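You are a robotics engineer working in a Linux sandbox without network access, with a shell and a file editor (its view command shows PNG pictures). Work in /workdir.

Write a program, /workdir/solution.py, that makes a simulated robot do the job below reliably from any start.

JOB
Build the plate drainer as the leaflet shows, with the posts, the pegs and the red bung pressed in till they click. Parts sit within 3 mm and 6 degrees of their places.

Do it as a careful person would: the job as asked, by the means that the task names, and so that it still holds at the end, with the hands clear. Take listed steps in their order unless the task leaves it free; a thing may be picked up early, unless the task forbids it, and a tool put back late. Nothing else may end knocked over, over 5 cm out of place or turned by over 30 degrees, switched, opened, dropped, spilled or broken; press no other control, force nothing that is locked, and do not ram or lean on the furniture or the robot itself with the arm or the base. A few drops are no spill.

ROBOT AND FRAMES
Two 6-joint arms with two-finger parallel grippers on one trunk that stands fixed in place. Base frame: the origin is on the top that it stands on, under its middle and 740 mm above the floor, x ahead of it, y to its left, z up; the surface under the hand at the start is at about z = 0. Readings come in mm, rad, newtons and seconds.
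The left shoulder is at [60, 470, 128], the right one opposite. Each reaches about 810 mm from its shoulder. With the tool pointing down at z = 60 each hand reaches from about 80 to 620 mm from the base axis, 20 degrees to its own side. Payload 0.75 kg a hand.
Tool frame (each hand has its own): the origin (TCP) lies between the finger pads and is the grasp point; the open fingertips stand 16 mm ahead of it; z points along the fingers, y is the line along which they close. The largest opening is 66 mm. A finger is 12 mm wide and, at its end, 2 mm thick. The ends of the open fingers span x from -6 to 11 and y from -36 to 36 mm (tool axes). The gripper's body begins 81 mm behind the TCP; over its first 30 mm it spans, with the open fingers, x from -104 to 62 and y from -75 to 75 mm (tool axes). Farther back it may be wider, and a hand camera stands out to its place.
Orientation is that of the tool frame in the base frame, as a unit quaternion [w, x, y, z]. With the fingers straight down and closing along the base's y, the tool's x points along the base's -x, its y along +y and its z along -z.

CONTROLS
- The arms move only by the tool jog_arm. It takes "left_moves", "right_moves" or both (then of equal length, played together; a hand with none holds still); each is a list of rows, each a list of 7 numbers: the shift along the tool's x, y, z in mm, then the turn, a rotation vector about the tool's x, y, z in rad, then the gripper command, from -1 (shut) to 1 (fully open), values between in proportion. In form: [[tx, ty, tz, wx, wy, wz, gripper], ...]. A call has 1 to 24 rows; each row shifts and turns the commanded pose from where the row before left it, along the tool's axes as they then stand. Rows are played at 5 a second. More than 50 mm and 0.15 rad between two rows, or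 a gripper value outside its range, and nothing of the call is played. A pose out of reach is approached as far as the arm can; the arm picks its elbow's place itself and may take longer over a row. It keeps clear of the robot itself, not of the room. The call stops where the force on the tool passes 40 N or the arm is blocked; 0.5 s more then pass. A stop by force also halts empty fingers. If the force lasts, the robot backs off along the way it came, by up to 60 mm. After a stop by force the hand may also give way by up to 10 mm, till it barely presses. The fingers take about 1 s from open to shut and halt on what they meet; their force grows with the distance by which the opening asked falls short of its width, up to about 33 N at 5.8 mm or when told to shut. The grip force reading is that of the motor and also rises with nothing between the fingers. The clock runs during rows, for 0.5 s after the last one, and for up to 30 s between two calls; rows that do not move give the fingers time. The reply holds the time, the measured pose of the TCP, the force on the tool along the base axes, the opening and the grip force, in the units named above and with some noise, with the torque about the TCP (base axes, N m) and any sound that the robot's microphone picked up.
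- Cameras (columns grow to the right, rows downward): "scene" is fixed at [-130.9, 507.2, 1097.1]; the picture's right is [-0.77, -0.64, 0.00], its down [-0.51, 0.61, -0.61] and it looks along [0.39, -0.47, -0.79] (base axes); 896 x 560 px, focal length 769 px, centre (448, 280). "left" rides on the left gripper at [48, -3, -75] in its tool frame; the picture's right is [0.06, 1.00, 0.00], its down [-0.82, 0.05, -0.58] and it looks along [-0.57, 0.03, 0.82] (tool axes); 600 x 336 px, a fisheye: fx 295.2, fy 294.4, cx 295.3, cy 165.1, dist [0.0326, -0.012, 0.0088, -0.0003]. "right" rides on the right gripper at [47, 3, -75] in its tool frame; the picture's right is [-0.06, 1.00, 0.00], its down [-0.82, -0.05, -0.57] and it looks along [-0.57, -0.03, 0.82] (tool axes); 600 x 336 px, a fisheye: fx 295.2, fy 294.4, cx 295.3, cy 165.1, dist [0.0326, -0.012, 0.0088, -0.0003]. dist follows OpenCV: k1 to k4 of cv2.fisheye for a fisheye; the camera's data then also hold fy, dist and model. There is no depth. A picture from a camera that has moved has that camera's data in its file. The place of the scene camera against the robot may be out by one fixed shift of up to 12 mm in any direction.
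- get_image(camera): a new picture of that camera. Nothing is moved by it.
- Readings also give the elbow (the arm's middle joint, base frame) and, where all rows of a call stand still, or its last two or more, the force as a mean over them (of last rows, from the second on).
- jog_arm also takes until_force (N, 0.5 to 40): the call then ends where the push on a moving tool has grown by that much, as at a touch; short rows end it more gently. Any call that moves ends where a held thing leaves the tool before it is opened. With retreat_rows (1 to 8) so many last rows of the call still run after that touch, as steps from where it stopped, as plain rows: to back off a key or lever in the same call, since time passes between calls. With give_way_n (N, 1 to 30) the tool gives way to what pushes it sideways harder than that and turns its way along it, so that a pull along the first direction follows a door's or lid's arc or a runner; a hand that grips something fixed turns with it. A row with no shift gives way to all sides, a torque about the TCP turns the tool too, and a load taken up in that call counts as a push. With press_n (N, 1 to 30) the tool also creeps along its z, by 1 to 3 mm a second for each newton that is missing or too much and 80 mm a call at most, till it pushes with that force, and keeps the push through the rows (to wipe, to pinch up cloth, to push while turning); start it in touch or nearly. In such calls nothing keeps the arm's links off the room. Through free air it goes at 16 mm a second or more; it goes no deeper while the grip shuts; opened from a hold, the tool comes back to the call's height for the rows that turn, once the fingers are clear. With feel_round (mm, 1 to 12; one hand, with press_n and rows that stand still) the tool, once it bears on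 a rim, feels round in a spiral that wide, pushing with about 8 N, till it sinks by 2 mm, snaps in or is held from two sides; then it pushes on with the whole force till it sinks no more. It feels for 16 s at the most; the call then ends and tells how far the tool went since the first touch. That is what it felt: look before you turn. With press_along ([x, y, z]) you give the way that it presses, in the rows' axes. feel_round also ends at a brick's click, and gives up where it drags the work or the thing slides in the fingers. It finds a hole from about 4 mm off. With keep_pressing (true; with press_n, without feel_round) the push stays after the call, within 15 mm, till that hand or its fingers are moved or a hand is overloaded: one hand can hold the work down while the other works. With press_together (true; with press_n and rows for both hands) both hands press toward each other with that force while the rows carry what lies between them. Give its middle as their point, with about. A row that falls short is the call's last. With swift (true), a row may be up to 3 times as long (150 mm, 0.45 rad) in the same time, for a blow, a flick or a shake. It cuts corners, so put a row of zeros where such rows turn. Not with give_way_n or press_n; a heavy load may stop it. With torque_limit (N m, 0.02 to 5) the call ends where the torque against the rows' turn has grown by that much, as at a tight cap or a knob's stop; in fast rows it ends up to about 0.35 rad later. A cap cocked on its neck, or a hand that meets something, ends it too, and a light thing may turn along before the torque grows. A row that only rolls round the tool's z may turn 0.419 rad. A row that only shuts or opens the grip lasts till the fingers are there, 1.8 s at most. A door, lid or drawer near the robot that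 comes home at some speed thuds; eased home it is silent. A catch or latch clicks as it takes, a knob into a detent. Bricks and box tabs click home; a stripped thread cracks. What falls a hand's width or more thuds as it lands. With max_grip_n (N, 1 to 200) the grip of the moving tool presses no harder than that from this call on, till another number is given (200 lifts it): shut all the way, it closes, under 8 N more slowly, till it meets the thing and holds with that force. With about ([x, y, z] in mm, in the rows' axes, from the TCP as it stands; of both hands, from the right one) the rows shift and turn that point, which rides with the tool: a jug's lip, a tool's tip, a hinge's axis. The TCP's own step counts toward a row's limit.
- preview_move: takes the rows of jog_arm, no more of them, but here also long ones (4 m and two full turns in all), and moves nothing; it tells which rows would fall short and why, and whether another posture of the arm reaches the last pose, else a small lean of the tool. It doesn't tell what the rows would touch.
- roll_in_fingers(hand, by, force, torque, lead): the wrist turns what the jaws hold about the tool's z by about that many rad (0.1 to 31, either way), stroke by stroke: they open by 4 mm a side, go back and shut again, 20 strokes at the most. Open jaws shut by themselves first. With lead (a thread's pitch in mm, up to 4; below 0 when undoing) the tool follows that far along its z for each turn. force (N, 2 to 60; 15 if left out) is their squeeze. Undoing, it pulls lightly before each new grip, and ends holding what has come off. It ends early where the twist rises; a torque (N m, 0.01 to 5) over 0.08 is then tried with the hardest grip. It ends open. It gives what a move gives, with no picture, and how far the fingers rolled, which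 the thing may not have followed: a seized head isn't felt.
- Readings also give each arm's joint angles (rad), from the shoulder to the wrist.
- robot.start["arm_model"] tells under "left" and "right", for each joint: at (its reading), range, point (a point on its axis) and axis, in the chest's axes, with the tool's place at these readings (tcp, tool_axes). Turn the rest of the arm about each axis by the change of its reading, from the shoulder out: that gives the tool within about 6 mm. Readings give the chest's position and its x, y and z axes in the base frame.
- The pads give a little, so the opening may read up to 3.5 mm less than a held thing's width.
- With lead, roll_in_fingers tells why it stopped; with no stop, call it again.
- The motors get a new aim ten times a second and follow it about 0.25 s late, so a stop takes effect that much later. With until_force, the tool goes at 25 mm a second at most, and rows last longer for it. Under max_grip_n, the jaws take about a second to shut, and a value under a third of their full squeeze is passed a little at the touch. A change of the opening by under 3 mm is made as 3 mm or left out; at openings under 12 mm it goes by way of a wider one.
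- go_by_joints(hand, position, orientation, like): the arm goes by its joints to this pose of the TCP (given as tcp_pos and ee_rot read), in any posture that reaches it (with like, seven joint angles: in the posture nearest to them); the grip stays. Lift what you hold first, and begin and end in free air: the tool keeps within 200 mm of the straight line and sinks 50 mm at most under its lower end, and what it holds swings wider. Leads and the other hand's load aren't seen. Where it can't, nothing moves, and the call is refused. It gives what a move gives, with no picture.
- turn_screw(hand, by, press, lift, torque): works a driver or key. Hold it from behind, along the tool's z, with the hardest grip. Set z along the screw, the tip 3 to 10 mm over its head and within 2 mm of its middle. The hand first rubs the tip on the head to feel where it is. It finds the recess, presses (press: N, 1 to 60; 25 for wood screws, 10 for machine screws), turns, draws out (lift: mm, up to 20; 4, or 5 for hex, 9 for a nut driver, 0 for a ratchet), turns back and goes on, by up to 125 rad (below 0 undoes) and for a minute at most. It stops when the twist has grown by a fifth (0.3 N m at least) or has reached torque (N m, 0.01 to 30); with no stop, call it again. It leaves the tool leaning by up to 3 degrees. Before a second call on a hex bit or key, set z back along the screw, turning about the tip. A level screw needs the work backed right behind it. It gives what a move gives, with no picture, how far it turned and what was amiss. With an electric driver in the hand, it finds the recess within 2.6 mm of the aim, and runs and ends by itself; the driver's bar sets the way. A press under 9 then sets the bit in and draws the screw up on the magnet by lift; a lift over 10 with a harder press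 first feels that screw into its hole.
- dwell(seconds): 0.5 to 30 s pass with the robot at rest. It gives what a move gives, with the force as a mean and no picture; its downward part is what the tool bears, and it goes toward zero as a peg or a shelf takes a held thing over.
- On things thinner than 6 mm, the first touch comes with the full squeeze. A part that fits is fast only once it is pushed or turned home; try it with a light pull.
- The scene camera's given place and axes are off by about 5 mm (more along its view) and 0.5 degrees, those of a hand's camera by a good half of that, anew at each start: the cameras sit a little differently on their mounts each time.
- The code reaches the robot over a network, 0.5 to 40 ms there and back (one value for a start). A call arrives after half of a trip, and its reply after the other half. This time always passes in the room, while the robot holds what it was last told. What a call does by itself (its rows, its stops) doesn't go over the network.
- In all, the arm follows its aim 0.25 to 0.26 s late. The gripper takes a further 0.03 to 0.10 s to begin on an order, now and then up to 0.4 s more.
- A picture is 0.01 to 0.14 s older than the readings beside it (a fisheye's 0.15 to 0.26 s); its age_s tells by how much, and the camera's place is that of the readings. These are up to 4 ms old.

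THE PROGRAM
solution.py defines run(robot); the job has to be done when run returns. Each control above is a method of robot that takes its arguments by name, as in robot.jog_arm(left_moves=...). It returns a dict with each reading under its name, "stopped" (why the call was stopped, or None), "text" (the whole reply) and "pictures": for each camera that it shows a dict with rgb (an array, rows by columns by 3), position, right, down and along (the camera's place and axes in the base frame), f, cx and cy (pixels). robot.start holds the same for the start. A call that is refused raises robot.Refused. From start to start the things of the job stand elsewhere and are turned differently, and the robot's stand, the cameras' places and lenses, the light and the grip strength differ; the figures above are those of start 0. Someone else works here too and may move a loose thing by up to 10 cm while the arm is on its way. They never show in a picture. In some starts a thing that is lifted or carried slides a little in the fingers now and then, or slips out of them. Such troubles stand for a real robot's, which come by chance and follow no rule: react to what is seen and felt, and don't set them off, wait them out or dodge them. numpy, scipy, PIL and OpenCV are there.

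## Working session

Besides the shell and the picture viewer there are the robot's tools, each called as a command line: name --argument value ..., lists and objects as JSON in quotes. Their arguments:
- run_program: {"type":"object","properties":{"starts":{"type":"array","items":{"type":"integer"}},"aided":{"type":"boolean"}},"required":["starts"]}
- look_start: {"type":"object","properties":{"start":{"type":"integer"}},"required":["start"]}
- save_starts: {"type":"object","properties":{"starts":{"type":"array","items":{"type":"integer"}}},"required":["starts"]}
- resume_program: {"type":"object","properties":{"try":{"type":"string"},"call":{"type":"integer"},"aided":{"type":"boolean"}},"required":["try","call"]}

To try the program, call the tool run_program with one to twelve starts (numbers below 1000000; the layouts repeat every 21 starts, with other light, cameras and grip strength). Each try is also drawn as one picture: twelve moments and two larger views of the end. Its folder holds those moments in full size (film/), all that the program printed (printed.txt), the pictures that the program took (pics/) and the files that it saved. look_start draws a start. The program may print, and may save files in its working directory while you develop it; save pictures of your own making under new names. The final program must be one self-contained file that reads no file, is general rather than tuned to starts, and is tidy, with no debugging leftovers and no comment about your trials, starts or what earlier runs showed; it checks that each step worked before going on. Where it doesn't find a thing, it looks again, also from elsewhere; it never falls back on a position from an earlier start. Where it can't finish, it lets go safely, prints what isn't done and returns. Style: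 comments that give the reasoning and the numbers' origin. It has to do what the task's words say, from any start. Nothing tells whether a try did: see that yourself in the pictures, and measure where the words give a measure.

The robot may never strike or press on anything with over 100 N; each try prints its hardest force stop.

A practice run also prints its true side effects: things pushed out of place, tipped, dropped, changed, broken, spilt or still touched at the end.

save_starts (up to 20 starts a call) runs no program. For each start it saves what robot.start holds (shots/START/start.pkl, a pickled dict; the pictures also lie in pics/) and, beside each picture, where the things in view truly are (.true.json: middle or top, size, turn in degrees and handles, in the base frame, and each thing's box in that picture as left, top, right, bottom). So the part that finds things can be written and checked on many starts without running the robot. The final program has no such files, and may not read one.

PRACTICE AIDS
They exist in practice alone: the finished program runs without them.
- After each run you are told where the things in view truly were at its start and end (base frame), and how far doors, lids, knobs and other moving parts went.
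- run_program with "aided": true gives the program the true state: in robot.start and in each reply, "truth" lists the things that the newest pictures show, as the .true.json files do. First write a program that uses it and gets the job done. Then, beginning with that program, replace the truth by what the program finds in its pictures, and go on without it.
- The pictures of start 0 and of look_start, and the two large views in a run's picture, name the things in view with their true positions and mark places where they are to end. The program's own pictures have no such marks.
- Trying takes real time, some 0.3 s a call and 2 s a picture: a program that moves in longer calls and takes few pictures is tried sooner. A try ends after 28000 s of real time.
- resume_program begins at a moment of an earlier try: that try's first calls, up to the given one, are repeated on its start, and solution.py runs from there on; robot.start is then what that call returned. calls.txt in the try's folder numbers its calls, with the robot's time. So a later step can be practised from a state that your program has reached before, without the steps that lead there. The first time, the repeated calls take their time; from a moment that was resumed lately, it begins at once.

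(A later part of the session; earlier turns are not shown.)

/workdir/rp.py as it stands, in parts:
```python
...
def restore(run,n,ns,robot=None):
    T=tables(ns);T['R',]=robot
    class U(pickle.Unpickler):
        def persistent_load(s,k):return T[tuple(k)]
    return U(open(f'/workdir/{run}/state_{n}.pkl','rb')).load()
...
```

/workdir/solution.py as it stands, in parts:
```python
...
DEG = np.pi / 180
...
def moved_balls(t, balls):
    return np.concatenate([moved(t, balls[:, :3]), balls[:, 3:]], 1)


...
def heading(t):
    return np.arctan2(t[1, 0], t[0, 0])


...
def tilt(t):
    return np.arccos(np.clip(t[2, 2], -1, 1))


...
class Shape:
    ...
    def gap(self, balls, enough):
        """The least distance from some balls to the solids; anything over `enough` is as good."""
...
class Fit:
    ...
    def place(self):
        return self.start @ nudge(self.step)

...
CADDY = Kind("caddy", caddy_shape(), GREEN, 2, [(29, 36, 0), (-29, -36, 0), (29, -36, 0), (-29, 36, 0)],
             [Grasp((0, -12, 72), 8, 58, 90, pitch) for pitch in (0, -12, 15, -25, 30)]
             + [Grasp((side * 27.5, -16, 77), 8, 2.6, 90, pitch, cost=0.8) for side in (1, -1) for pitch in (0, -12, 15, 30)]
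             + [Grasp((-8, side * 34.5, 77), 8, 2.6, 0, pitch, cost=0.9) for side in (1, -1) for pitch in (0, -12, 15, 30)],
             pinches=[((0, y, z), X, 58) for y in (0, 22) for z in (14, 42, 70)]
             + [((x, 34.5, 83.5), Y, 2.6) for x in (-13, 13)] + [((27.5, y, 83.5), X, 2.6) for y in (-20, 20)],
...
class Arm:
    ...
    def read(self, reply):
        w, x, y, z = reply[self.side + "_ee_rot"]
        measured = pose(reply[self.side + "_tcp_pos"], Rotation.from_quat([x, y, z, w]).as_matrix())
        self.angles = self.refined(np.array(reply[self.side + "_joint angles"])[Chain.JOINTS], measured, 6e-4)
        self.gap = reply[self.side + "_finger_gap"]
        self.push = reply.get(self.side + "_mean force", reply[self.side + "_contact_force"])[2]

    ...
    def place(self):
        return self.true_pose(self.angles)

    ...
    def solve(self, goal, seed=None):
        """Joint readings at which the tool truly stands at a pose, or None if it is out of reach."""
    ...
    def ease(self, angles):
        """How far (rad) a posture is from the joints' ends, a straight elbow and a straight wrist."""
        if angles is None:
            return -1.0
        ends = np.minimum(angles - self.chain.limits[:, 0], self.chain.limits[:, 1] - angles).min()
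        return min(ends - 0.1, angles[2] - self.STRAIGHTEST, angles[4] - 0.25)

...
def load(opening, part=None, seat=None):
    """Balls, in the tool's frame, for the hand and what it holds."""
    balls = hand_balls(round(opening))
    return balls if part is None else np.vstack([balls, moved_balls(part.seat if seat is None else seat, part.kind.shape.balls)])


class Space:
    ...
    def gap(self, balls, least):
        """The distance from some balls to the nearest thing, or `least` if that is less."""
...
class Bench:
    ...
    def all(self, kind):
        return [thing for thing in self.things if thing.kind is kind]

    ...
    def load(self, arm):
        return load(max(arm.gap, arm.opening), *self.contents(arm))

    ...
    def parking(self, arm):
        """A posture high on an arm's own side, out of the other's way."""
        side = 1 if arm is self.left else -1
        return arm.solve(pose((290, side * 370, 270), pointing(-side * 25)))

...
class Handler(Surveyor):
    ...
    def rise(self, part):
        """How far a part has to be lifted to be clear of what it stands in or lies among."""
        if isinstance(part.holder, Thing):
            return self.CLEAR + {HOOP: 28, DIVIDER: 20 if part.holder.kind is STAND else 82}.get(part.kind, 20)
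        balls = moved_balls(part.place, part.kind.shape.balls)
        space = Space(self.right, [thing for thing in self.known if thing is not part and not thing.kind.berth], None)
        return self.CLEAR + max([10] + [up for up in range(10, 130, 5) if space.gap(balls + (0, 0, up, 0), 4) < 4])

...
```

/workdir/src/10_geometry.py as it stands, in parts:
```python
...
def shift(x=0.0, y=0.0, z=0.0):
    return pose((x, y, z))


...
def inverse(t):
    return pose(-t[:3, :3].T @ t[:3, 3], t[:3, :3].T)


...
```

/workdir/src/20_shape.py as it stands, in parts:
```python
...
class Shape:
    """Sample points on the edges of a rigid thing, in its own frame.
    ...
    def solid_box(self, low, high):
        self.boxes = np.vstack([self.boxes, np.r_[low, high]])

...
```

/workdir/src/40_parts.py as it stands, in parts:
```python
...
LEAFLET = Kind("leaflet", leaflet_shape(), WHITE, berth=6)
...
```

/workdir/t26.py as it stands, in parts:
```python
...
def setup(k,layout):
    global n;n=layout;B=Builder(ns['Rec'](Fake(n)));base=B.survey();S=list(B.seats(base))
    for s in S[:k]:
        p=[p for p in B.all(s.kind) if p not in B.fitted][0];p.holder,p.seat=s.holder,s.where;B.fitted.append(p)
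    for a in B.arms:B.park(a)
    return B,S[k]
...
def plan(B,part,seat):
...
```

```bash
cd /workdir && cat > t30.py <<'EOF'
import sys,os
os.makedirs('/tmp/t30',exist_ok=True)
import rp
ns={'__name__':'sol'};exec(open('/workdir/solution.py').read(),ns);globals().update({k:v for k,v in ns.items() if not k.startswith('__')})
os.chdir('/tmp/t30')
B=rp.restore('runs/023_start93',399,ns)
for t in B.things:
    if t.holder is None:print(t.kind.name,t.place[:3,3],round(heading(t.place)/DEG,1),round(tilt(t.place)/DEG,1),t.lost)
part=B.all(CADDY)[0];arm=B.right
print(B.rise(part))
space=B.space(arm,part,other_angles=B.parking(B.left))
for i,g in enumerate(CADDY.grasps):
  for j,turn in enumerate(CADDY.turns):
    tool=part.place@turn@g.tool;q=arm.solve(tool)
    if q is None:print(i,j,'none');continue
    balls=arm.balls(q,load(g.opening))
    gaps={k.name:round(k.shape.gap(moved_balls(b,balls),50)-k.berth,1) for k,b in space.solids if k.name in('room','leaflet')}
    print(i,j,q,round(arm.ease(q),2),gaps)
EOF
python3 t30.py
```

```text
trunk [0. 0. 0.] 0.0 0.0 False
base [ 403.21 -171.58    0.  ] -97.1 0.0 False
room [ 750.77 -586.99    0.  ] -0.2 0.0 False
leaflet [549.58 515.45   0.  ] -0.0 0.0 False
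leaflet [ 550.17 -292.97    0.  ] -0.1 0.0 False
stand [307.99 114.54   0.  ] -106.5 0.0 False
block [ 321.3  -474.69    0.  ] -82.2 0.0 False
caddy [ 617.05 -535.02    0.  ] 77.9 0.0 False
long rail [ 234.16 -230.62    0.  ] -89.8 0.0 False
long rail [150.87 -11.41   0.  ] -80.8 0.0 False
short rail [432.61 167.33   0.  ] -95.1 0.0 False
short rail [606.96 149.45   0.  ] -112.6 0.0 False
30.0
0 0 [-0.08  0.85  0.73 -0.1   1.57 -3.08] -0.12 {'room': np.float64(-21.0), 'leaflet': np.float64(-21.0)}
0 1 [-0.08  0.75  0.91 -0.1   1.49  0.07] 0.37 {'room': np.float64(-19.0), 'leaflet': np.float64(-19.0)}
1 0 [-0.07  0.64  1.12 -0.12  1.18 -3.06] -0.1 {'room': np.float64(-18.1), 'leaflet': np.float64(-19.0)}
1 1 none
2 0 none
2 1 [-0.07  0.54  1.31 -0.13  1.04  0.09] 0.58 {'room': np.float64(-13.4), 'leaflet': np.float64(-16.7)}
3 0 [-0.06  0.5   1.42 -0.17  0.79 -3.02] -0.06 {'room': np.float64(-13.4), 'leaflet': np.float64(-19.0)}
3 1 none
4 0 none
4 1 [-0.06  0.4   1.61 -0.21  0.62  0.17] 0.37 {'room': np.float64(-8.1), 'leaflet': np.float64(-14.6)}
5 0 [-0.04  0.9   0.61 -0.1   1.64 -3.03] -0.07 {'room': np.float64(3.7), 'leaflet': np.float64(-27.5)}
5 1 [-0.13  0.72  0.95 -0.1   1.48  0.02] 0.4 {'room': np.float64(-21.0), 'leaflet': np.float64(-8.6)}
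6 0 [-0.02  0.67  1.06 -0.13  1.22 -3.01] -0.05 {'room': np.float64(8.0), 'leaflet': np.float64(-19.0)}
6 1 none
7 0 none
7 1 [-0.12  0.51  1.34 -0.12  1.04  0.03] 0.61 {'room': np.float64(-21.0), 'leaflet': np.float64(8.7)}
8 0 none
8 1 [-0.12  0.38  1.63 -0.15  0.62  0.07] 0.37 {'room': np.float64(-21.0), 'leaflet': np.float64(14.2)}
9 0 [-0.13  0.86  0.69 -0.1   1.6  -3.12] -0.17 {'room': np.float64(-21.0), 'leaflet': np.float64(-21.0)}
9 1 [-0.03  0.75  0.9  -0.1   1.5   0.12] 0.37 {'room': np.float64(8.8), 'leaflet': np.float64(-21.0)}
10 0 [-0.13  0.65  1.1  -0.11  1.19 -3.12] -0.16 {'room': np.float64(-21.0), 'leaflet': np.float64(-11.5)}
10 1 none
11 0 none
11 1 [-0.01  0.53  1.3  -0.15  1.06  0.16] 0.59 {'room': np.float64(14.3), 'leaflet': np.float64(-25.2)}
12 0 none
12 1 [ 0.01  0.4   1.6  -0.26  0.65  0.26] 0.4 {'room': np.float64(19.7), 'leaflet': np.float64(-14.6)}
13 0 [-0.08  0.63  1.1  -0.1   1.41 -1.51] 0.49 {'room': np.float64(-5.8), 'leaflet': np.float64(-2.8)}
13 1 none
14 0 [-0.    0.66  1.07 -0.3   1.46 -1.39] 0.46 {'room': np.float64(13.1), 'leaflet': np.float64(-19.1)}
14 1 none
15 0 [-0.19  0.63  1.13  0.17  1.4  -1.66] 0.49 {'room': np.float64(-28.6), 'leaflet': np.float64(13.8)}
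15 1 none
16 0 [-0.28  0.66  1.15  0.43  1.42 -1.81] 0.47 {'room': np.float64(-44.0), 'leaflet': np.float64(13.5)}
16 1 none
17 0 none
17 1 [-0.07  0.64  1.1  -0.1   1.41  1.65] 0.49 {'room': np.float64(-36.0), 'leaflet': np.float64(-12.5)}
18 0 none
18 1 [-0.15  0.63  1.13  0.12  1.39  1.53] 0.5 {'room': np.float64(-36.0), 'leaflet': np.float64(-1.4)}
19 0 none
19 1 [ 0.04  0.68  1.05 -0.35  1.49  1.79] 0.44 {'room': np.float64(-10.5), 'leaflet': np.float64(-21.0)}
20 0 none
20 1 [ 0.13  0.75  0.99 -0.59  1.59  1.89] 0.37 {'room': np.float64(30.6), 'leaflet': np.float64(-21.0)}
```

```bash
cd /workdir && ls runs/023_start93 | head -20; grep -l "not where it was seen" runs/*/printed.txt | while read f; do echo $f $(grep -c "not where" $f) $(grep "not where" $f | sort | uniq | head -3); done; echo; grep -l "left the tool" runs/*/printed.txt | while read f; do echo $f $(grep "left the tool" $f | cut -c1-40| sort | uniq -c| head -3); done; ls runs | wc -l; cat fake.py
```

```text
calls.txt
film
film.png
im
log.pkl
ov
pics
printed.txt
solution.py
state_399.pkl
trace.txt
runs/013_start65/printed.txt 7 Fitting a bung: the bung is not where it was seen. Not done: the bung is not where it was seen.
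runs/013_start66/printed.txt 3 Fitting a bung: the bung is not where it was seen. Fitting a long rail: the long rail is not where it was seen.
runs/015_start76/printed.txt 1 Fitting a short rail: the base is not where it was seen.
runs/015_start78/printed.txt 1 Fitting a short rail: the short rail is not where it was seen.
runs/015_start82/printed.txt 3 Fitting a divider: the base is not where it was seen. Fitting a short rail: the base is not where it was seen.
runs/015_start83/printed.txt 1 Fitting a divider: the base is not where it was seen.
runs/017_start84/printed.txt 1 Fitting a hoop: the hoop is not where it was seen.
runs/018_start84/printed.txt 1 Fitting a caddy: the caddy is not where it was seen.
runs/021_start13/printed.txt 1 Fitting a bung: the bung is not where it was seen.
runs/022_start16/printed.txt 1 Fitting a caddy: the caddy is not where it was seen.
runs/023_start93/printed.txt 1 Fitting a caddy: the caddy is not where it was seen.

runs/010_start56/printed.txt 1 <run_path>.Trouble: the right arm stoppe
runs/013_start66/printed.txt 1 Fitting a long rail: the right arm stopp
runs/013_start67/printed.txt 1 Fitting a short rail: the left arm stopp
runs/015_start76/printed.txt 1 Fitting a short rail: the left arm stopp
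runs/015_start82/printed.txt 1 Fitting a short rail: the right arm stop
runs/017_start86/printed.txt 1 Fitting a caddy: the right arm stopped i
runs/021_start12/printed.txt 1 Fitting a divider: the left arm stopped
runs/023_start95/printed.txt 1 Fitting a caddy: the right arm stopped i
103
"""Kinematic stand-in for the robot, to catch crashes before a real try."""
import pickle,numpy as np,sys,os,time
ns={};exec(open('/workdir/solution.py').read(),ns);globals().update({k:v for k,v in ns.items() if k[0]!='_'})
FG={'left':5,'right':5}
class Fake:
    class Refused(Exception):pass
    def __init__(s,n):
        s.start=pickle.load(open(f'/workdir/shots/{n%21 or 20}/start.pkl','rb'));s.A={d:Arm(s,d) for d in('left','right')};s.o=dict(s.start,pictures={},stopped=None,text='')
    def jog_arm(s,**k):
        for d,a in s.A.items():
            for r in k.get(d+'_moves',[]):
                assert np.linalg.norm(r[:3])<=50 and np.linalg.norm(r[3:6])<=.15
                g=a.chain.forward(a.command)[0]@nudge(np.array(r[:6]))
                for _ in range(4):t,J=a.chain.slopes(a.command);a.command=a.command+np.linalg.lstsq(J,pose_error(g,t),rcond=None)[0]
                a.angles=np.clip(a.angles,a.command-a.lag(a.command,np.ones(6)),a.command-a.lag(a.command,-np.ones(6)))
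                s.o[d+'_finger_gap']=max(33*(r[6]+1),FG[d])
            t=a.chain.forward(a.angles)[0];q=Rotation.from_matrix(t[:3,:3]).as_quat()
            s.o[d+'_tcp_pos']=t[:3,3];s.o[d+'_ee_rot']=[q[3],*q[:3]];s.o[d+'_joint angles']=np.insert(a.angles,2,0)
        return dict(s.o)
    def get_image(s,camera):
        a=s.A[camera];c=a.chain.forward(a.angles)[0]@a.given_mount
        return dict(text='',pictures={camera:dict(s.start['pictures'][camera],rgb=np.zeros((336,600,3),np.uint8)+9,position=c[:3,3],right=c[:3,0],down=c[:3,1],along=c[:3,2])})
class _F:
    support=.8;merit=9
    def __init__(s,p):s.photo=p
Bench.measure=lambda B,t,ps:[_F(p) for p in ps]
Bench.accept=lambda B,t,fs,l:{f.photo:True for f in fs}
_r=Handler.reach_for
def _r2(B,arm,part,g,t):
    FG[arm.side]=max(g.width-1,0);return _r(B,arm,part,g,t)
Handler.reach_for=_r2
def _press(B,arm,most,travel):arm.clicked=most>20
Handler.press=_press
exec(open('/workdir/xt.py').read())
ROOMS={1:(744,-637),18:(744,-686)}
def survey(B):
    T={}
    for name,x,y,yaw in TRUE[n%21]:T.setdefault(name,[]).append(on_table(x,y,yaw*DEG))
    b=T['drainer base'][0];lx=b[0,3]+130
    if n%21==10:lx=545
    B.add(ROOM,on_table(*ROOMS.get(n%21,(744,-585)),0),flat(10,1));B.add(LEAFLET,on_table(lx,b[1,3],0),flat(10,1));B.add(LEAFLET,on_table(542,510,0),flat(10,1))
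    base=B.add(BASE,b,flat(1,.3))
    h=T['plate hoop'];c=np.mean([t[:3,3] for t in h],0)
    stand=B.add(STAND,pose(c,h[0][:3,:3]),flat(5,1.5));block=B.add(BLOCK,T['corner post'][0]@shift(45,20),flat(5,2))
    for H in(stand,block):
        for k,s in PACKED[H.kind]:B.add(k,s,spread(.2,.3),H)
    for name,k in(('spoon caddy',CADDY),('drain bung',BUNG),('long rail',LONG_RAIL),('short rail',SHORT_RAIL)):
        for t in T.get(name,[]):B.add(k,t,flat(5,2))
    for a in B.arms:a.photograph()
    return base
Surveyor.survey=survey
if len(sys.argv)>1 and sys.argv[1]=='quick':
    sys.argv.pop(1);Handler.watch=lambda B,p,u=():B.other(p.holder).angles
if __name__=='__main__':
  for n in map(int,sys.argv[1:]):
    os.makedirs(f'/tmp/f_start{n}',exist_ok=True);os.chdir(f'/tmp/f_start{n}');ns['_LOG'][0]=None;print('==',n,flush=True);ns['run'](Fake(n))
```

```bash
cd /workdir && cat > t31.py <<'EOF'
"""t31.py k,count .. : planner coverage for parts moved by someone else"""
import sys,os
A_=sys.argv[1:];sys.argv=['x'];__name__='lib'
exec(open('/workdir/t26.py').read())
board=Shape()
for sh in np.linspace(0,1,40):board.solid_box((138*sh-1,-216,max(267*sh-4,0)),(138*sh+3,216,267*sh+1))
def moveit(B,part,r):
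    p0=part.place
    for i in range(999):
        a=r.uniform(0,2*np.pi);d=r.uniform(50,100);p=shift(d*np.cos(a),d*np.sin(a))@p0
        b=moved_balls(p,part.kind.shape.balls)
        if all((board if t.kind is LEAFLET else t.kind.shape).gap(moved_balls(inverse(t.place),b),3)>1 for t in B.things if t is not part) and b[:,0].min()>0:part.seat=p;return
import collections
if A_:
  for a in A_:
    k,cnt,first=(list(map(int,a.split(',')))+[0])[:3];C=collections.Counter();t0=time.time()
    for i in range(first,first+cnt):
        r=np.random.default_rng(i);B,seat=setup(k,i%21);parts=[p for p in B.all(seat.kind) if p not in B.fitted];part=parts[r.integers(len(parts))]
        moveit(B,part,r);p0=part.place;t1=time.time();o=plan(B,part,seat);C[o]+=1
        if 'REACH' in o or 'S' in o or 'nopass' in o:print('  ',seat.kind.name,i,o,p0[:2,3].round(),round(heading(p0)/DEG),part.place[:2,3].round(),'leaf',B.all(LEAFLET)[0].place[:2,3].round(),round(time.time()-t1),flush=True)
    print(seat.kind.name,sorted(C.items()),round(time.time()-t0),flush=True)
EOF
(timeout 560 python3 t31.py 9,126 > /tmp/a.txt 2>&1 &) ; timeout 560 python3 t31.py 0,63 15,63 17,63 > /tmp/b.txt 2>&1; cat /tmp/a.txt /tmp/b.txt
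```

```text
caddy [('direct', 126)] 92
the bung is out of reach
   bung 21 REACH [641.  31.] -159 [641.  31.] leaf [ 541. -190.] 2
the bung is out of reach
   bung 42 REACH [636.  39.] -159 [636.  39.] leaf [ 541. -190.] 2
bung [('REACH', 2), ('direct', 58), ('g', 3)] 43
the long rail is out of reach
   long rail 22 SREACH [ 408. -610.] -9 [ 431. -616.] leaf [ 534. -223.] 8
long rail [('SREACH', 1), ('direct', 58), ('g', 4)] 57
the short rail is out of reach
   short rail 8 SREACH [676. 162.] 106 [692. 172.] leaf [ 515. -185.] 5
   short rail 10 Sg [569. -18.] 91 [577.  24.] leaf [ 545. -186.] 4
the short rail is out of reach
   short rail 12 REACH [560.  -3.] 86 [560.  -3.] leaf [ 498. -169.] 3
the short rail is out of reach
   short rail 13 REACH [658.  66.] -12 [658.  66.] leaf [ 528. -159.] 2
the short rail is out of reach
   short rail 31 REACH [590. -47.] 91 [590. -47.] leaf [ 545. -186.] 2
the short rail is out of reach
   short rail 46 REACH [643.  48.] 28 [643.  48.] leaf [ 539. -158.] 2
the short rail is out of reach
   short rail 52 REACH [591. -79.] 91 [591. -79.] leaf [ 545. -186.] 3
the short rail is out of reach
   short rail 58 REACH [674. 102.] 39 [674. 102.] leaf [ 523. -195.] 2
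short rail [('REACH', 6), ('SREACH', 1), ('Sg', 1), ('direct', 39), ('g', 16)] 76
```

```bash
cd /workdir && cat > t32.py <<'EOF'
import glob,pickle,numpy as np,collections
R=collections.defaultdict(list)
for run in sorted(glob.glob('runs/0[12]*_start*')):
    if run[5:8]<'013':continue
    f=sorted(glob.glob(run+'/ov/*.pkl'))
    if len(f)<40:continue
    T=pickle.load(open(f[38],'rb'))['things'];n=int(run.split('start')[1])
    d=collections.defaultdict(list)
    for t in T:d[t[0]].append(t[1])
    if not d['leaflet'] or not d['room']:continue
    L=sorted(d['leaflet'],key=lambda p:p[1,3])
    R[n%21].append((run[5:],d['room'][0][:2,3].round(),[l[:2,3].round() for l in L],d['base'][0][:2,3].round()))
for k in sorted(R):
    for r in R[k]:print(k,*r)
EOF
python3 t32.py | sed 's/array//g' | cut -c1-120
```

```text
0 017_start84 [ 739. -583.] [([ 539., -173.]), ([533., 513.])] [ 408. -194.]
0 018_start84 [ 739. -583.] [([ 539., -166.]), ([530., 519.])] [ 406. -187.]
1 017_start85 [ 746. -631.] [([ 546., -223.]), ([543., 469.])] [ 407. -219.]
1 019_start1 [ 746. -631.] [([ 548., -225.]), ([544., 469.])] [ 408. -220.]
2 017_start86 [ 738. -594.] [([ 535., -182.]), ([538., 507.])] [ 401. -193.]
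2 021_start2 [ 738. -588.] [([ 535., -178.]), ([538., 512.])] [ 401. -187.]
3 013_start66 [ 740. -578.] [([ 539., -174.]), ([532., 520.])] [ 392. -177.]
3 018_start87 [ 744. -584.] [([ 540., -295.]), ([535., 513.])] [ 393. -183.]
3 019_start3 [ 738. -584.] [([ 539., -170.]), ([533., 516.])] [ 392. -181.]
3 022_start3 [ 742. -586.] [([ 544., -288.]), ([539., 519.])] [ 396. -178.]
4 013_start67 [ 747. -587.] [([ 547., -172.]), ([547., 515.])] [ 413. -159.]
4 018_start88 [ 751. -585.] [([ 549., -173.]), ([545., 514.])] [ 414. -161.]
4 019_start4 [ 746. -583.] [([ 545., -169.]), ([542., 516.])] [ 410. -157.]
4 022_start4 [ 749. -585.] [([ 549., -170.]), ([546., 515.])] [ 413. -158.]
5 018_start89 [ 739. -578.] [([ 539., -175.]), ([535., 520.])] [ 366. -147.]
5 021_start5 [ 743. -578.] [([ 540., -169.]), ([536., 521.])] [ 367. -147.]
6 013_start69 [ 755. -588.] [([ 545., -180.]), ([553., 515.])] [ 407. -177.]
6 018_start90 [ 748. -587.] [([ 544., -174.]), ([549., 513.])] [ 406. -180.]
6 019_start6 [ 754. -585.] [([ 543., -172.]), ([552., 512.])] [ 407. -179.]
7 013_start70 [ 741. -586.] [([ 541., -177.]), ([544., 513.])] [ 407. -188.]
7 018_start91 [ 748. -589.] [([ 543., -181.]), ([549., 511.])] [ 408. -191.]
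7 021_start7 [ 743. -587.] [([ 540., -178.]), ([545., 514.])] [ 405. -188.]
8 019_start8 [ 746. -585.] [([ 544., -171.]), ([542., 515.])] [ 384. -186.]
8 023_start92 [ 746. -583.] [([ 544., -170.]), ([542., 516.])] [ 385. -185.]
9 015_start72 [ 748. -584.] [([ 549., -181.]), ([549., 515.])] [ 402. -171.]
9 023_start93 [ 751. -584.] [([ 550., -290.]), ([547., 518.])] [ 402. -169.]
10 015_start73 [ 745. -580.] [([ 545., -171.]), ([540., 519.])] [ 379. -183.]
10 019_start10 [ 745. -581.] [([ 541., -173.]), ([534., 518.])] [ 375. -185.]
10 023_start94 [ 747. -581.] [([ 546., -174.]), ([542., 517.])] [ 380. -187.]
11 015_start74 [ 741. -582.] [([ 513., -201.]), ([536., 521.])] [ 382. -175.]
11 021_start11 [ 743. -572.] [([ 514., -194.]), ([535., 528.])] [ 384. -170.]
11 023_start95 [ 741. -576.] [([ 513., -197.]), ([530., 525.])] [ 382. -173.]
12 015_start75 [ 738. -579.] [([ 538., -175.]), ([537., 519.])] [ 362. -163.]
12 021_start12 [ 736. -575.] [([ 539., -173.]), ([536., 522.])] [ 363. -161.]
12 022_start12 [ 741. -581.] [([ 539., -178.]), ([541., 517.])] [ 362. -165.]
12 023_start96 [ 739. -577.] [([ 540., -174.]), ([539., 521.])] [ 364. -161.]
13 015_start76 [ 740. -587.] [([ 538., -172.]), ([540., 512.])] [ 392. -161.]
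13 017_start76 [ 737. -591.] [([ 537., -176.]), ([543., 509.])] [ 392. -163.]
13 021_start13 [ 739. -587.] [([ 537., -169.]), ([538., 517.])] [ 391. -158.]
13 023_start97 [ 741. -590.] [([ 538., -176.]), ([543., 509.])] [ 393. -164.]
14 015_start77 [ 746. -586.] [([ 541., -178.]), ([541., 514.])] [ 415. -183.]
14 023_start98 [ 745. -586.] [([ 538., -176.]), ([538., 514.])] [ 412. -182.]
15 015_start78 [ 743. -584.] [([ 543., -170.]), ([543., 515.])] [ 411. -154.]
15 023_start99 [ 743. -590.] [([ 540., -176.]), ([544., 511.])] [ 408. -157.]
16 015_start79 [ 748. -592.] [([ 545., -178.]), ([547., 507.])] [ 393. -203.]
16 017_start79 [ 745. -591.] [([ 546., -179.]), ([544., 513.])] [ 394. -199.]
16 022_start16 [ 748. -588.] [([ 545., -174.]), ([545., 512.])] [ 392. -199.]
17 015_start80 [ 751. -590.] [([ 539., -209.]), ([552., 511.])] [ 376. -165.]
17 017_start80 [ 753. -583.] [([ 542., -202.]), ([553., 517.])] [ 378. -160.]
18 015_start81 [ 748. -691.] [([ 522., -254.]), ([549., 409.])] [ 386. -256.]
19 015_start82 [ 753. -580.] [([ 547., -169.]), ([540., 517.])] [ 412. -189.]
19 017_start82 [ 753. -582.] [([ 547., -171.]), ([541., 514.])] [ 413. -189.]
20 015_start83 [ 740. -582.] [([ 524., -197.]), ([531., 516.])] [ 386. -194.]
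20 017_start83 [ 738. -584.] [([ 524., -198.]), ([533., 515.])] [ 386. -196.]
```

```bash
cd /workdir && sed -n '/def survey/,$p' src/77_survey.py; cat src/30_photo.py; grep -n -B1 -A8 "find leaflet" runs/023_start93/trace.txt | head -60
```

```text
    def survey(self):
        for arm in self.arms:
            arm.find_fingers()
        base = self.expect(BASE)
        for swing in (0, 20, -20):
            photos = self.overview(swing)
            if self.find(base, photos):
                break
        else:
            raise Trouble("the base can't be found")
        self.find_room(photos)
        for kind in (LEAFLET, LEAFLET, STAND, BLOCK, CADDY, BUNG, LONG_RAIL, LONG_RAIL, SHORT_RAIL, SHORT_RAIL):
            self.find(self.expect(kind), photos)
        self.calibrate(base)
        for thing in self.things:
            if thing.holder is None and thing.kind not in (TRUNK, ROOM, LEAFLET, BASE) and (thing.lost or not self.confirm(thing)):
                with suppress(Missing):
                    self.hunt(thing)
        return base


# ---------------------------------------------------------------------------------------------
# Pictures: the lens, edges and paints.
# ---------------------------------------------------------------------------------------------

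def climb(draws, scores, sizes, stages):
    """Hill climbing by random steps. Returns several distinct leaders, the best first.

    `sizes` tells how far a unit of each coordinate moves the shape. A stage names the coarseness
    for `scores`, how far to scatter the leaders, how far apart to keep them and how many.
    """
    random = np.random.default_rng(0)
    for coarseness, scatter, apart, count in stages:
        if scatter:
            more = np.repeat(draws, 1200 // len(draws), 0)
            draws = np.vstack([draws, more + random.normal(size=more.shape) * np.minimum(scatter / sizes, 0.6)])
        draws, leaders = draws[np.argsort(-scores(draws, coarseness))], []
        while len(draws) and len(leaders) < count:
            leaders.append(draws[0])
            draws = draws[np.linalg.norm((draws - draws[0]) * sizes, axis=1) > apart]
        draws = np.array(leaders)
    return draws


class Photo:
    def __init__(self, picture):
        self.focal = np.array([picture["f"], picture["fy"]], np.float32)
        self.centre = np.array([picture["cx"], picture["cy"]], np.float32)
        self.bend = np.array(picture["dist"], np.float32)
        self.rgb = cv2.GaussianBlur(np.asarray(picture["rgb"], np.float32), (0, 0), 0.6)
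        self.size = np.array(self.rgb.shape[1::-1])
        self.cover([])

    def bent(self, angle):
        """OpenCV's fisheye model: the factor by which the lens stretches an angle off its axis."""
        a, k = np.minimum(angle, 1.4) ** 2, self.bend
        return 1 + a * (k[0] + a * (k[1] + a * (k[2] + a * k[3])))

    def project(self, points):
        off = np.sqrt(points[..., 0] ** 2 + points[..., 1] ** 2) + 1e-9
        angle = np.arctan2(off, points[..., 2])
        scale = angle * self.bent(angle) / off
        return np.stack([points[..., i] * scale * self.focal[i] + self.centre[i] for i in (0, 1)], -1)

    def cells(self, turns, shifts, points, scale, low, high):
        """For many poses at once: the rows and columns of some points in a window of a scaled-down map."""
        seen = np.float32(turns) @ np.float32(points).T + np.float32(shifts[..., None])
        at = (self.project(seen.transpose(0, 2, 1)) + 0.5) / scale
        return tuple(np.clip(at[..., i] - np.float32(low[i]), 0, int(high[i] - low[i] - 1)).astype(int) for i in (1, 0))

    def rays(self, pixels):
        flat = (np.asarray(pixels, float) - self.centre) / self.focal
        angle = off = np.linalg.norm(flat, axis=-1, keepdims=True) + 1e-9
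        for _ in range(6):
            angle = off / self.bent(angle)
        return np.concatenate([flat * np.sin(angle) / off, np.cos(angle)], -1)

    def cover(self, bodies):
        """Rule out the picture's border and, with the same margin, all that lies behind some convex bodies."""
        self.clear = np.pad(np.ones(self.size[::-1] - 6, np.uint8), 3)
        for corners in bodies:
            i, j = np.triu_indices(len(corners), 1)
            share = np.linspace(0, 1, 7)[:, None, None]
            pixels = self.project(corners[i] * share + corners[j] * (1 - share)).reshape(-1, 2)
            hull = cv2.convexHull(pixels.round().astype(np.int32))
            cv2.fillConvexPoly(self.clear, hull, 0)
            cv2.polylines(self.clear, [hull], True, 0, 6)

    def shows(self, pixels):
        at = np.clip(pixels.round().astype(int), 0, self.size - 1)
        return self.clear[at[..., 1], at[..., 0]] > 0

    @staticmethod
    def hidden(points, others):
        """Which points lie behind one of some (shape, pose) pairs, all in the camera's frame."""
        hidden, sight = np.zeros(len(points), bool), unit(points)
        for other, place in others:
            middle = moved(place, other.middle)
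            near = middle @ middle - np.maximum(sight @ middle, 0) ** 2 < (other.radius + 1) ** 2
            if near.any():
                back = inverse(place)
                hidden[near] |= other.hides(back[:3, 3], moved(back, points[near]), 1.0, 4.0)
        return hidden

    def edges(self, shape, place, others=()):
        """The shape's edge points in view: points, pixels, normals in the picture, cues."""
        eye = inverse(place)[:3, 3]
        point, tangent, side, cue = shape.facing(eye)
        seen = moved(place, point)
        pixel = self.project(seen)
        keep = np.flatnonzero(self.shows(pixel))
        keep = keep[~shape.hides(eye, point[keep], -0.2, 3.5)]
        keep = keep[~self.hidden(seen[keep], others)]
        point, pixel = point[keep], pixel[keep]
        along = unit(self.project(moved(place, point + 0.1 * tangent[keep])) - pixel)
        normal = along[:, ::-1] * (1, -1)
        inward = dots(normal, self.project(moved(place, point + 0.1 * side[keep])) - pixel)
        return point, pixel, normal * np.where(inward < 0, -1, 1)[:, None], cue[keep]

    def slopes(self, place, point):
        """How each point's pixel moves with a nudge of the shape: points x 2 x 6."""
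        pixel = self.project(moved(place, point))
        by_shift = np.stack([self.project(moved(place, point + 0.01 * e)) - pixel for e in (X, Y, Z)], 2) / 0.01
        return np.concatenate([by_shift, np.cross(point[:, None], by_shift)], 2)

    def promise(self, shape, place, others, alike):
        """The information on a shape's pose to be hoped for; edges before things coloured `alike` give little."""
        point, _, normal, _ = self.edges(shape, place, others)
        rows = np.einsum("ni,nij->nj", normal, self.slopes(place, point))
        return (rows.T * np.where(self.hidden(5 * moved(place, point), alike), 0.1, 1)) @ rows

    @staticmethod
    def contrast(slope, level, weights):
        """Contrast per pixel, and the cosine between the change of colour and a cue's weights."""
        change = slope / level
        return np.sqrt(dots(slope, slope)) / level.mean(-1), dots(change, weights) / np.sqrt(dots(change, change) + 1e-12)

    @staticmethod
    def suits(agree, cue):
        """An edge counts only where the colour changes the way that its cue expects."""
        return np.clip(5 * agree + (cue == ANY), 0, 1)

    def crossings(self, pixel, normal, cue, reach):
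        """Along each normal: where edges cross it (px) and how clear each is (0 to 1)."""
        steps = np.arange(-reach - 1, reach + 1.01, 0.5)
        if not len(pixel):
            return np.zeros((2, 0, 1))
        line = pixel[:, None] + normal[:, None] * steps[:, None]
        profile = 0
        for aside in (-1.2, 0, 1.2):
            at = (line + aside * (normal[:, ::-1] * (1, -1))[:, None]).astype(np.float32)
            profile = profile + cv2.remap(self.rgb, at, None, cv2.INTER_CUBIC, borderMode=cv2.BORDER_REPLICATE) / 3
        slope = profile[:, 2:] - profile[:, :-2]
        clear, agree = self.contrast(slope, cv2.blur(profile, (9, 1))[:, 1:-1] + 25, CUES[cue][:, None])
        clear = clear * self.suits(agree, cue[:, None]) * self.shows(line[:, 1:-1])
        size = np.linalg.norm(slope, axis=2)
        before, here, after = size[:, :-2], size[:, 1:-1], size[:, 2:]
        peak = (here > before) & (here >= after)
        where = steps[2:-2] + 0.25 * peak * (before - after) / np.minimum(before - 2 * here + after, -1e-6)
        clear = clear[:, 1:-1] ** 2
        # The cameras' grain gives contrasts of about 0.02 a pixel; a plain edge gives 0.1 or more.
        return where, peak * clear / (clear + 0.06 ** 2)

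    def edge_layers(self, low, high, cue):
        """For a window of the picture at half size, and 12 directions: the edges that suit a cue."""
        window = np.s_[2 * low[1]:2 * high[1], 2 * low[0]:2 * high[0]]
        small = cv2.resize(self.rgb[window], None, fx=0.5, fy=0.5, interpolation=cv2.INTER_AREA)
        level = cv2.blur(small, (3, 3)) + 25
        dx, dy = (cv2.Sobel(small, -1, *d, scale=1 / 8) for d in ((1, 0), (0, 1)))
        angles = np.arange(6, dtype=np.float32)[:, None, None, None] * np.pi / 6
        size, agree = self.contrast(dx * np.cos(angles) + dy * np.sin(angles), level, CUES[cue].astype(np.float32))
        layers = np.concatenate([size * self.suits(agree, cue), size * self.suits(-agree, cue)])
        layers *= (layers > 0.88 * layers.max(0)) * self.clear[window][::2, ::2]
        return layers ** 2 / (layers ** 2 + 0.08 ** 2)

    @staticmethod
    def nearness(layer, blur):
        """How near each pixel is to an edge. Clutter has edges everywhere, so the local mean is taken off."""
        disc = cv2.getStructuringElement(cv2.MORPH_ELLIPSE, (2 * blur - 1,) * 2)
        layer = cv2.GaussianBlur(cv2.dilate(layer, disc), (0, 0), 0.7 * blur)
        return layer - 0.7 * cv2.blur(layer, (8 * blur + 5,) * 2)

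    @property
    def tints(self):
        """Logarithms of blue over red, of green over their mean, and of brightness."""
        red, green, blue = np.log(np.maximum(self.rgb, 0) + 4).transpose(2, 0, 1)
        return np.dstack([blue - red, green - (red + blue) / 2, green])

    def against(self, wood):
        """The tints less those of the wood, which takes out the camera's colour cast and exposure."""
        tints = self.tints
        unlike = abs(tints[..., 0] - wood[0]) + (self.clear == 0)
        return tints - np.r_[wood, np.median(tints[unlike <= max(0.1, np.percentile(unlike, 5)), 2])]

    def stain(self, paint, wood, alike):
        """At half size: 1 where a paint shows, 0 where not, 0.4 where things coloured `alike` leave it open."""
        tints = self.against(wood).astype(np.float32)
        mask = cv2.inRange(tints, *paint) > 0
        if paint == WHITE:      # white wire differs from pale plastic only by being thin and brighter
            mask &= cv2.morphologyEx(tints[..., 2], cv2.MORPH_TOPHAT, np.ones((13, 13))) > 0.12
        mask = cv2.dilate(np.float32(mask), np.ones((4, 4)))[1::2, 1::2]
        explained = np.zeros_like(mask)
        explained[mask > 0] = self.hidden(3000 * self.rays(2 * np.argwhere(mask)[:, ::-1] + 0.5), alike)
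        return np.where(self.clear[::2, ::2], mask * (1 - 0.6 * cv2.dilate(explained, np.ones((5, 5)))), 0.4)

    def scan(self, table, bodies, halo, wood, swing):
        """Rough places on the table, as (score, pose), at which some points fall on their paints.

        `bodies` maps paints to points; the `halo` points lie round them and should miss the paints.
        """
        tints, random, eye = self.against(wood).astype(np.float32), np.random.default_rng(0), inverse(table)
        maps, draws = [], []
        for paint, points in bodies.items():
            mask = cv2.inRange(tints, *paint) // 255 * self.clear
            layer = cv2.dilate(mask, np.ones((3, 3))).astype(np.float32)
            maps.append({blur: (cv2.GaussianBlur(layer, (0, 0), blur) - 0.5) * self.clear for blur in (1, 2)})
            # A draw supposes that a painted pixel shows one of the points, at a random heading.
            rays = self.rays(np.argwhere(mask)[:, ::-1]) @ eye[:3, :3].T
            rays = rays[rays[:, 2] < -eye[2, 3] / 800]
            if len(rays) < 12:
                return []
            ray, point, yaw = random.choice(rays, 6000), random.choice(points, 6000), random.uniform(-swing, swing, 6000)
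            hit = eye[:3, 3] + ray * ((point[:, 2] - eye[2, 3]) / ray[:, 2])[:, None]
            draws.append(np.c_[(hit - Rotation.from_rotvec(np.outer(yaw, Z)).apply(point))[:, :2] / 100, yaw])
        samples = [random.choice(points, 48) for points in bodies.values()]

        def pixels(draws, points):
            turns = table[:3, :3] @ Rotation.from_rotvec(np.outer(draws[:, 2], Z)).as_matrix()
            return self.cells(turns, moved(table, draws * (100, 100, 0)), points, 1, (0, 0), self.size)

        def scores(draws, blur):
            around = pixels(draws, halo)
            return np.mean([layers[blur][pixels(draws, points)].mean(1) - 0.6 * layers[blur][around].mean(1)
                            for layers, points in zip(maps, samples)], 0) - (abs(wrap(draws[:, 2])) > swing)

        sizes = np.array([100, 100, np.hypot(halo[:, 0], halo[:, 1]).mean()])
        best = climb(np.vstack(draws), scores, sizes, [(2, 0, 25, 30), (2, 12, 25, 15), (1, 5, 25, 8), (1, 2, 30, 4)])
        return [(score, on_table(100 * x, 100 * y, yaw)) for score, (x, y, yaw) in zip(scores(best, 1), best)]

17-   [22] l room n=120 s=0.49 [ 0.2  1.3 -1.5] [0.1 0.  0. ] 
18:> find leaflet  #23 t=27.4 cpu=5
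19-   [7] r leaflet n=39 s=0.85 [-1.   0.7  0.6] [ 0.  0. -0.] 
20-   [11] r leaflet n=63 s=0.89 [ 0.8 -0.3  0.3] [ 0.  0. -0.] 
21-   [16] l leaflet n=28 s=0.70 [0.4 1.  0.8] [ 0.1  0.  -0.1] 
22-   [20] l leaflet n=94 s=0.65 [-3.6 -1.5  0.4] [-0.  -0.   0.2] 
23-< find True
24:> find leaflet  #23 t=27.4 cpu=6
25-   [5] r leaflet n=56 s=0.75 [2.2 3.4 0.7] [ 0.1 -0.1 -0.1] 
26-   [9] r leaflet n=20 s=0.92 [-0.3  0.  -0.1] [-0.  0. -0.] 
27-   [11] r leaflet n=30 s=0.95 [ 0.2 -0.1  0.2] [-0.  -0.   0.1] 
28-   [18] l leaflet n=51 s=0.72 [ 0.4 -0.7  0.3] [-0.  -0.   0.1] 
29-   [22] l leaflet n=55 s=0.51 [-0.6  0.1 -0.3] [ 0.  0. -0.] 
30-< find True
31-> find stand  #23 t=27.4 cpu=7
32-   [5] r stand n=775 s=0.71 [-1.7  2.8  0.6] [0.  0.1 0. ] 
```

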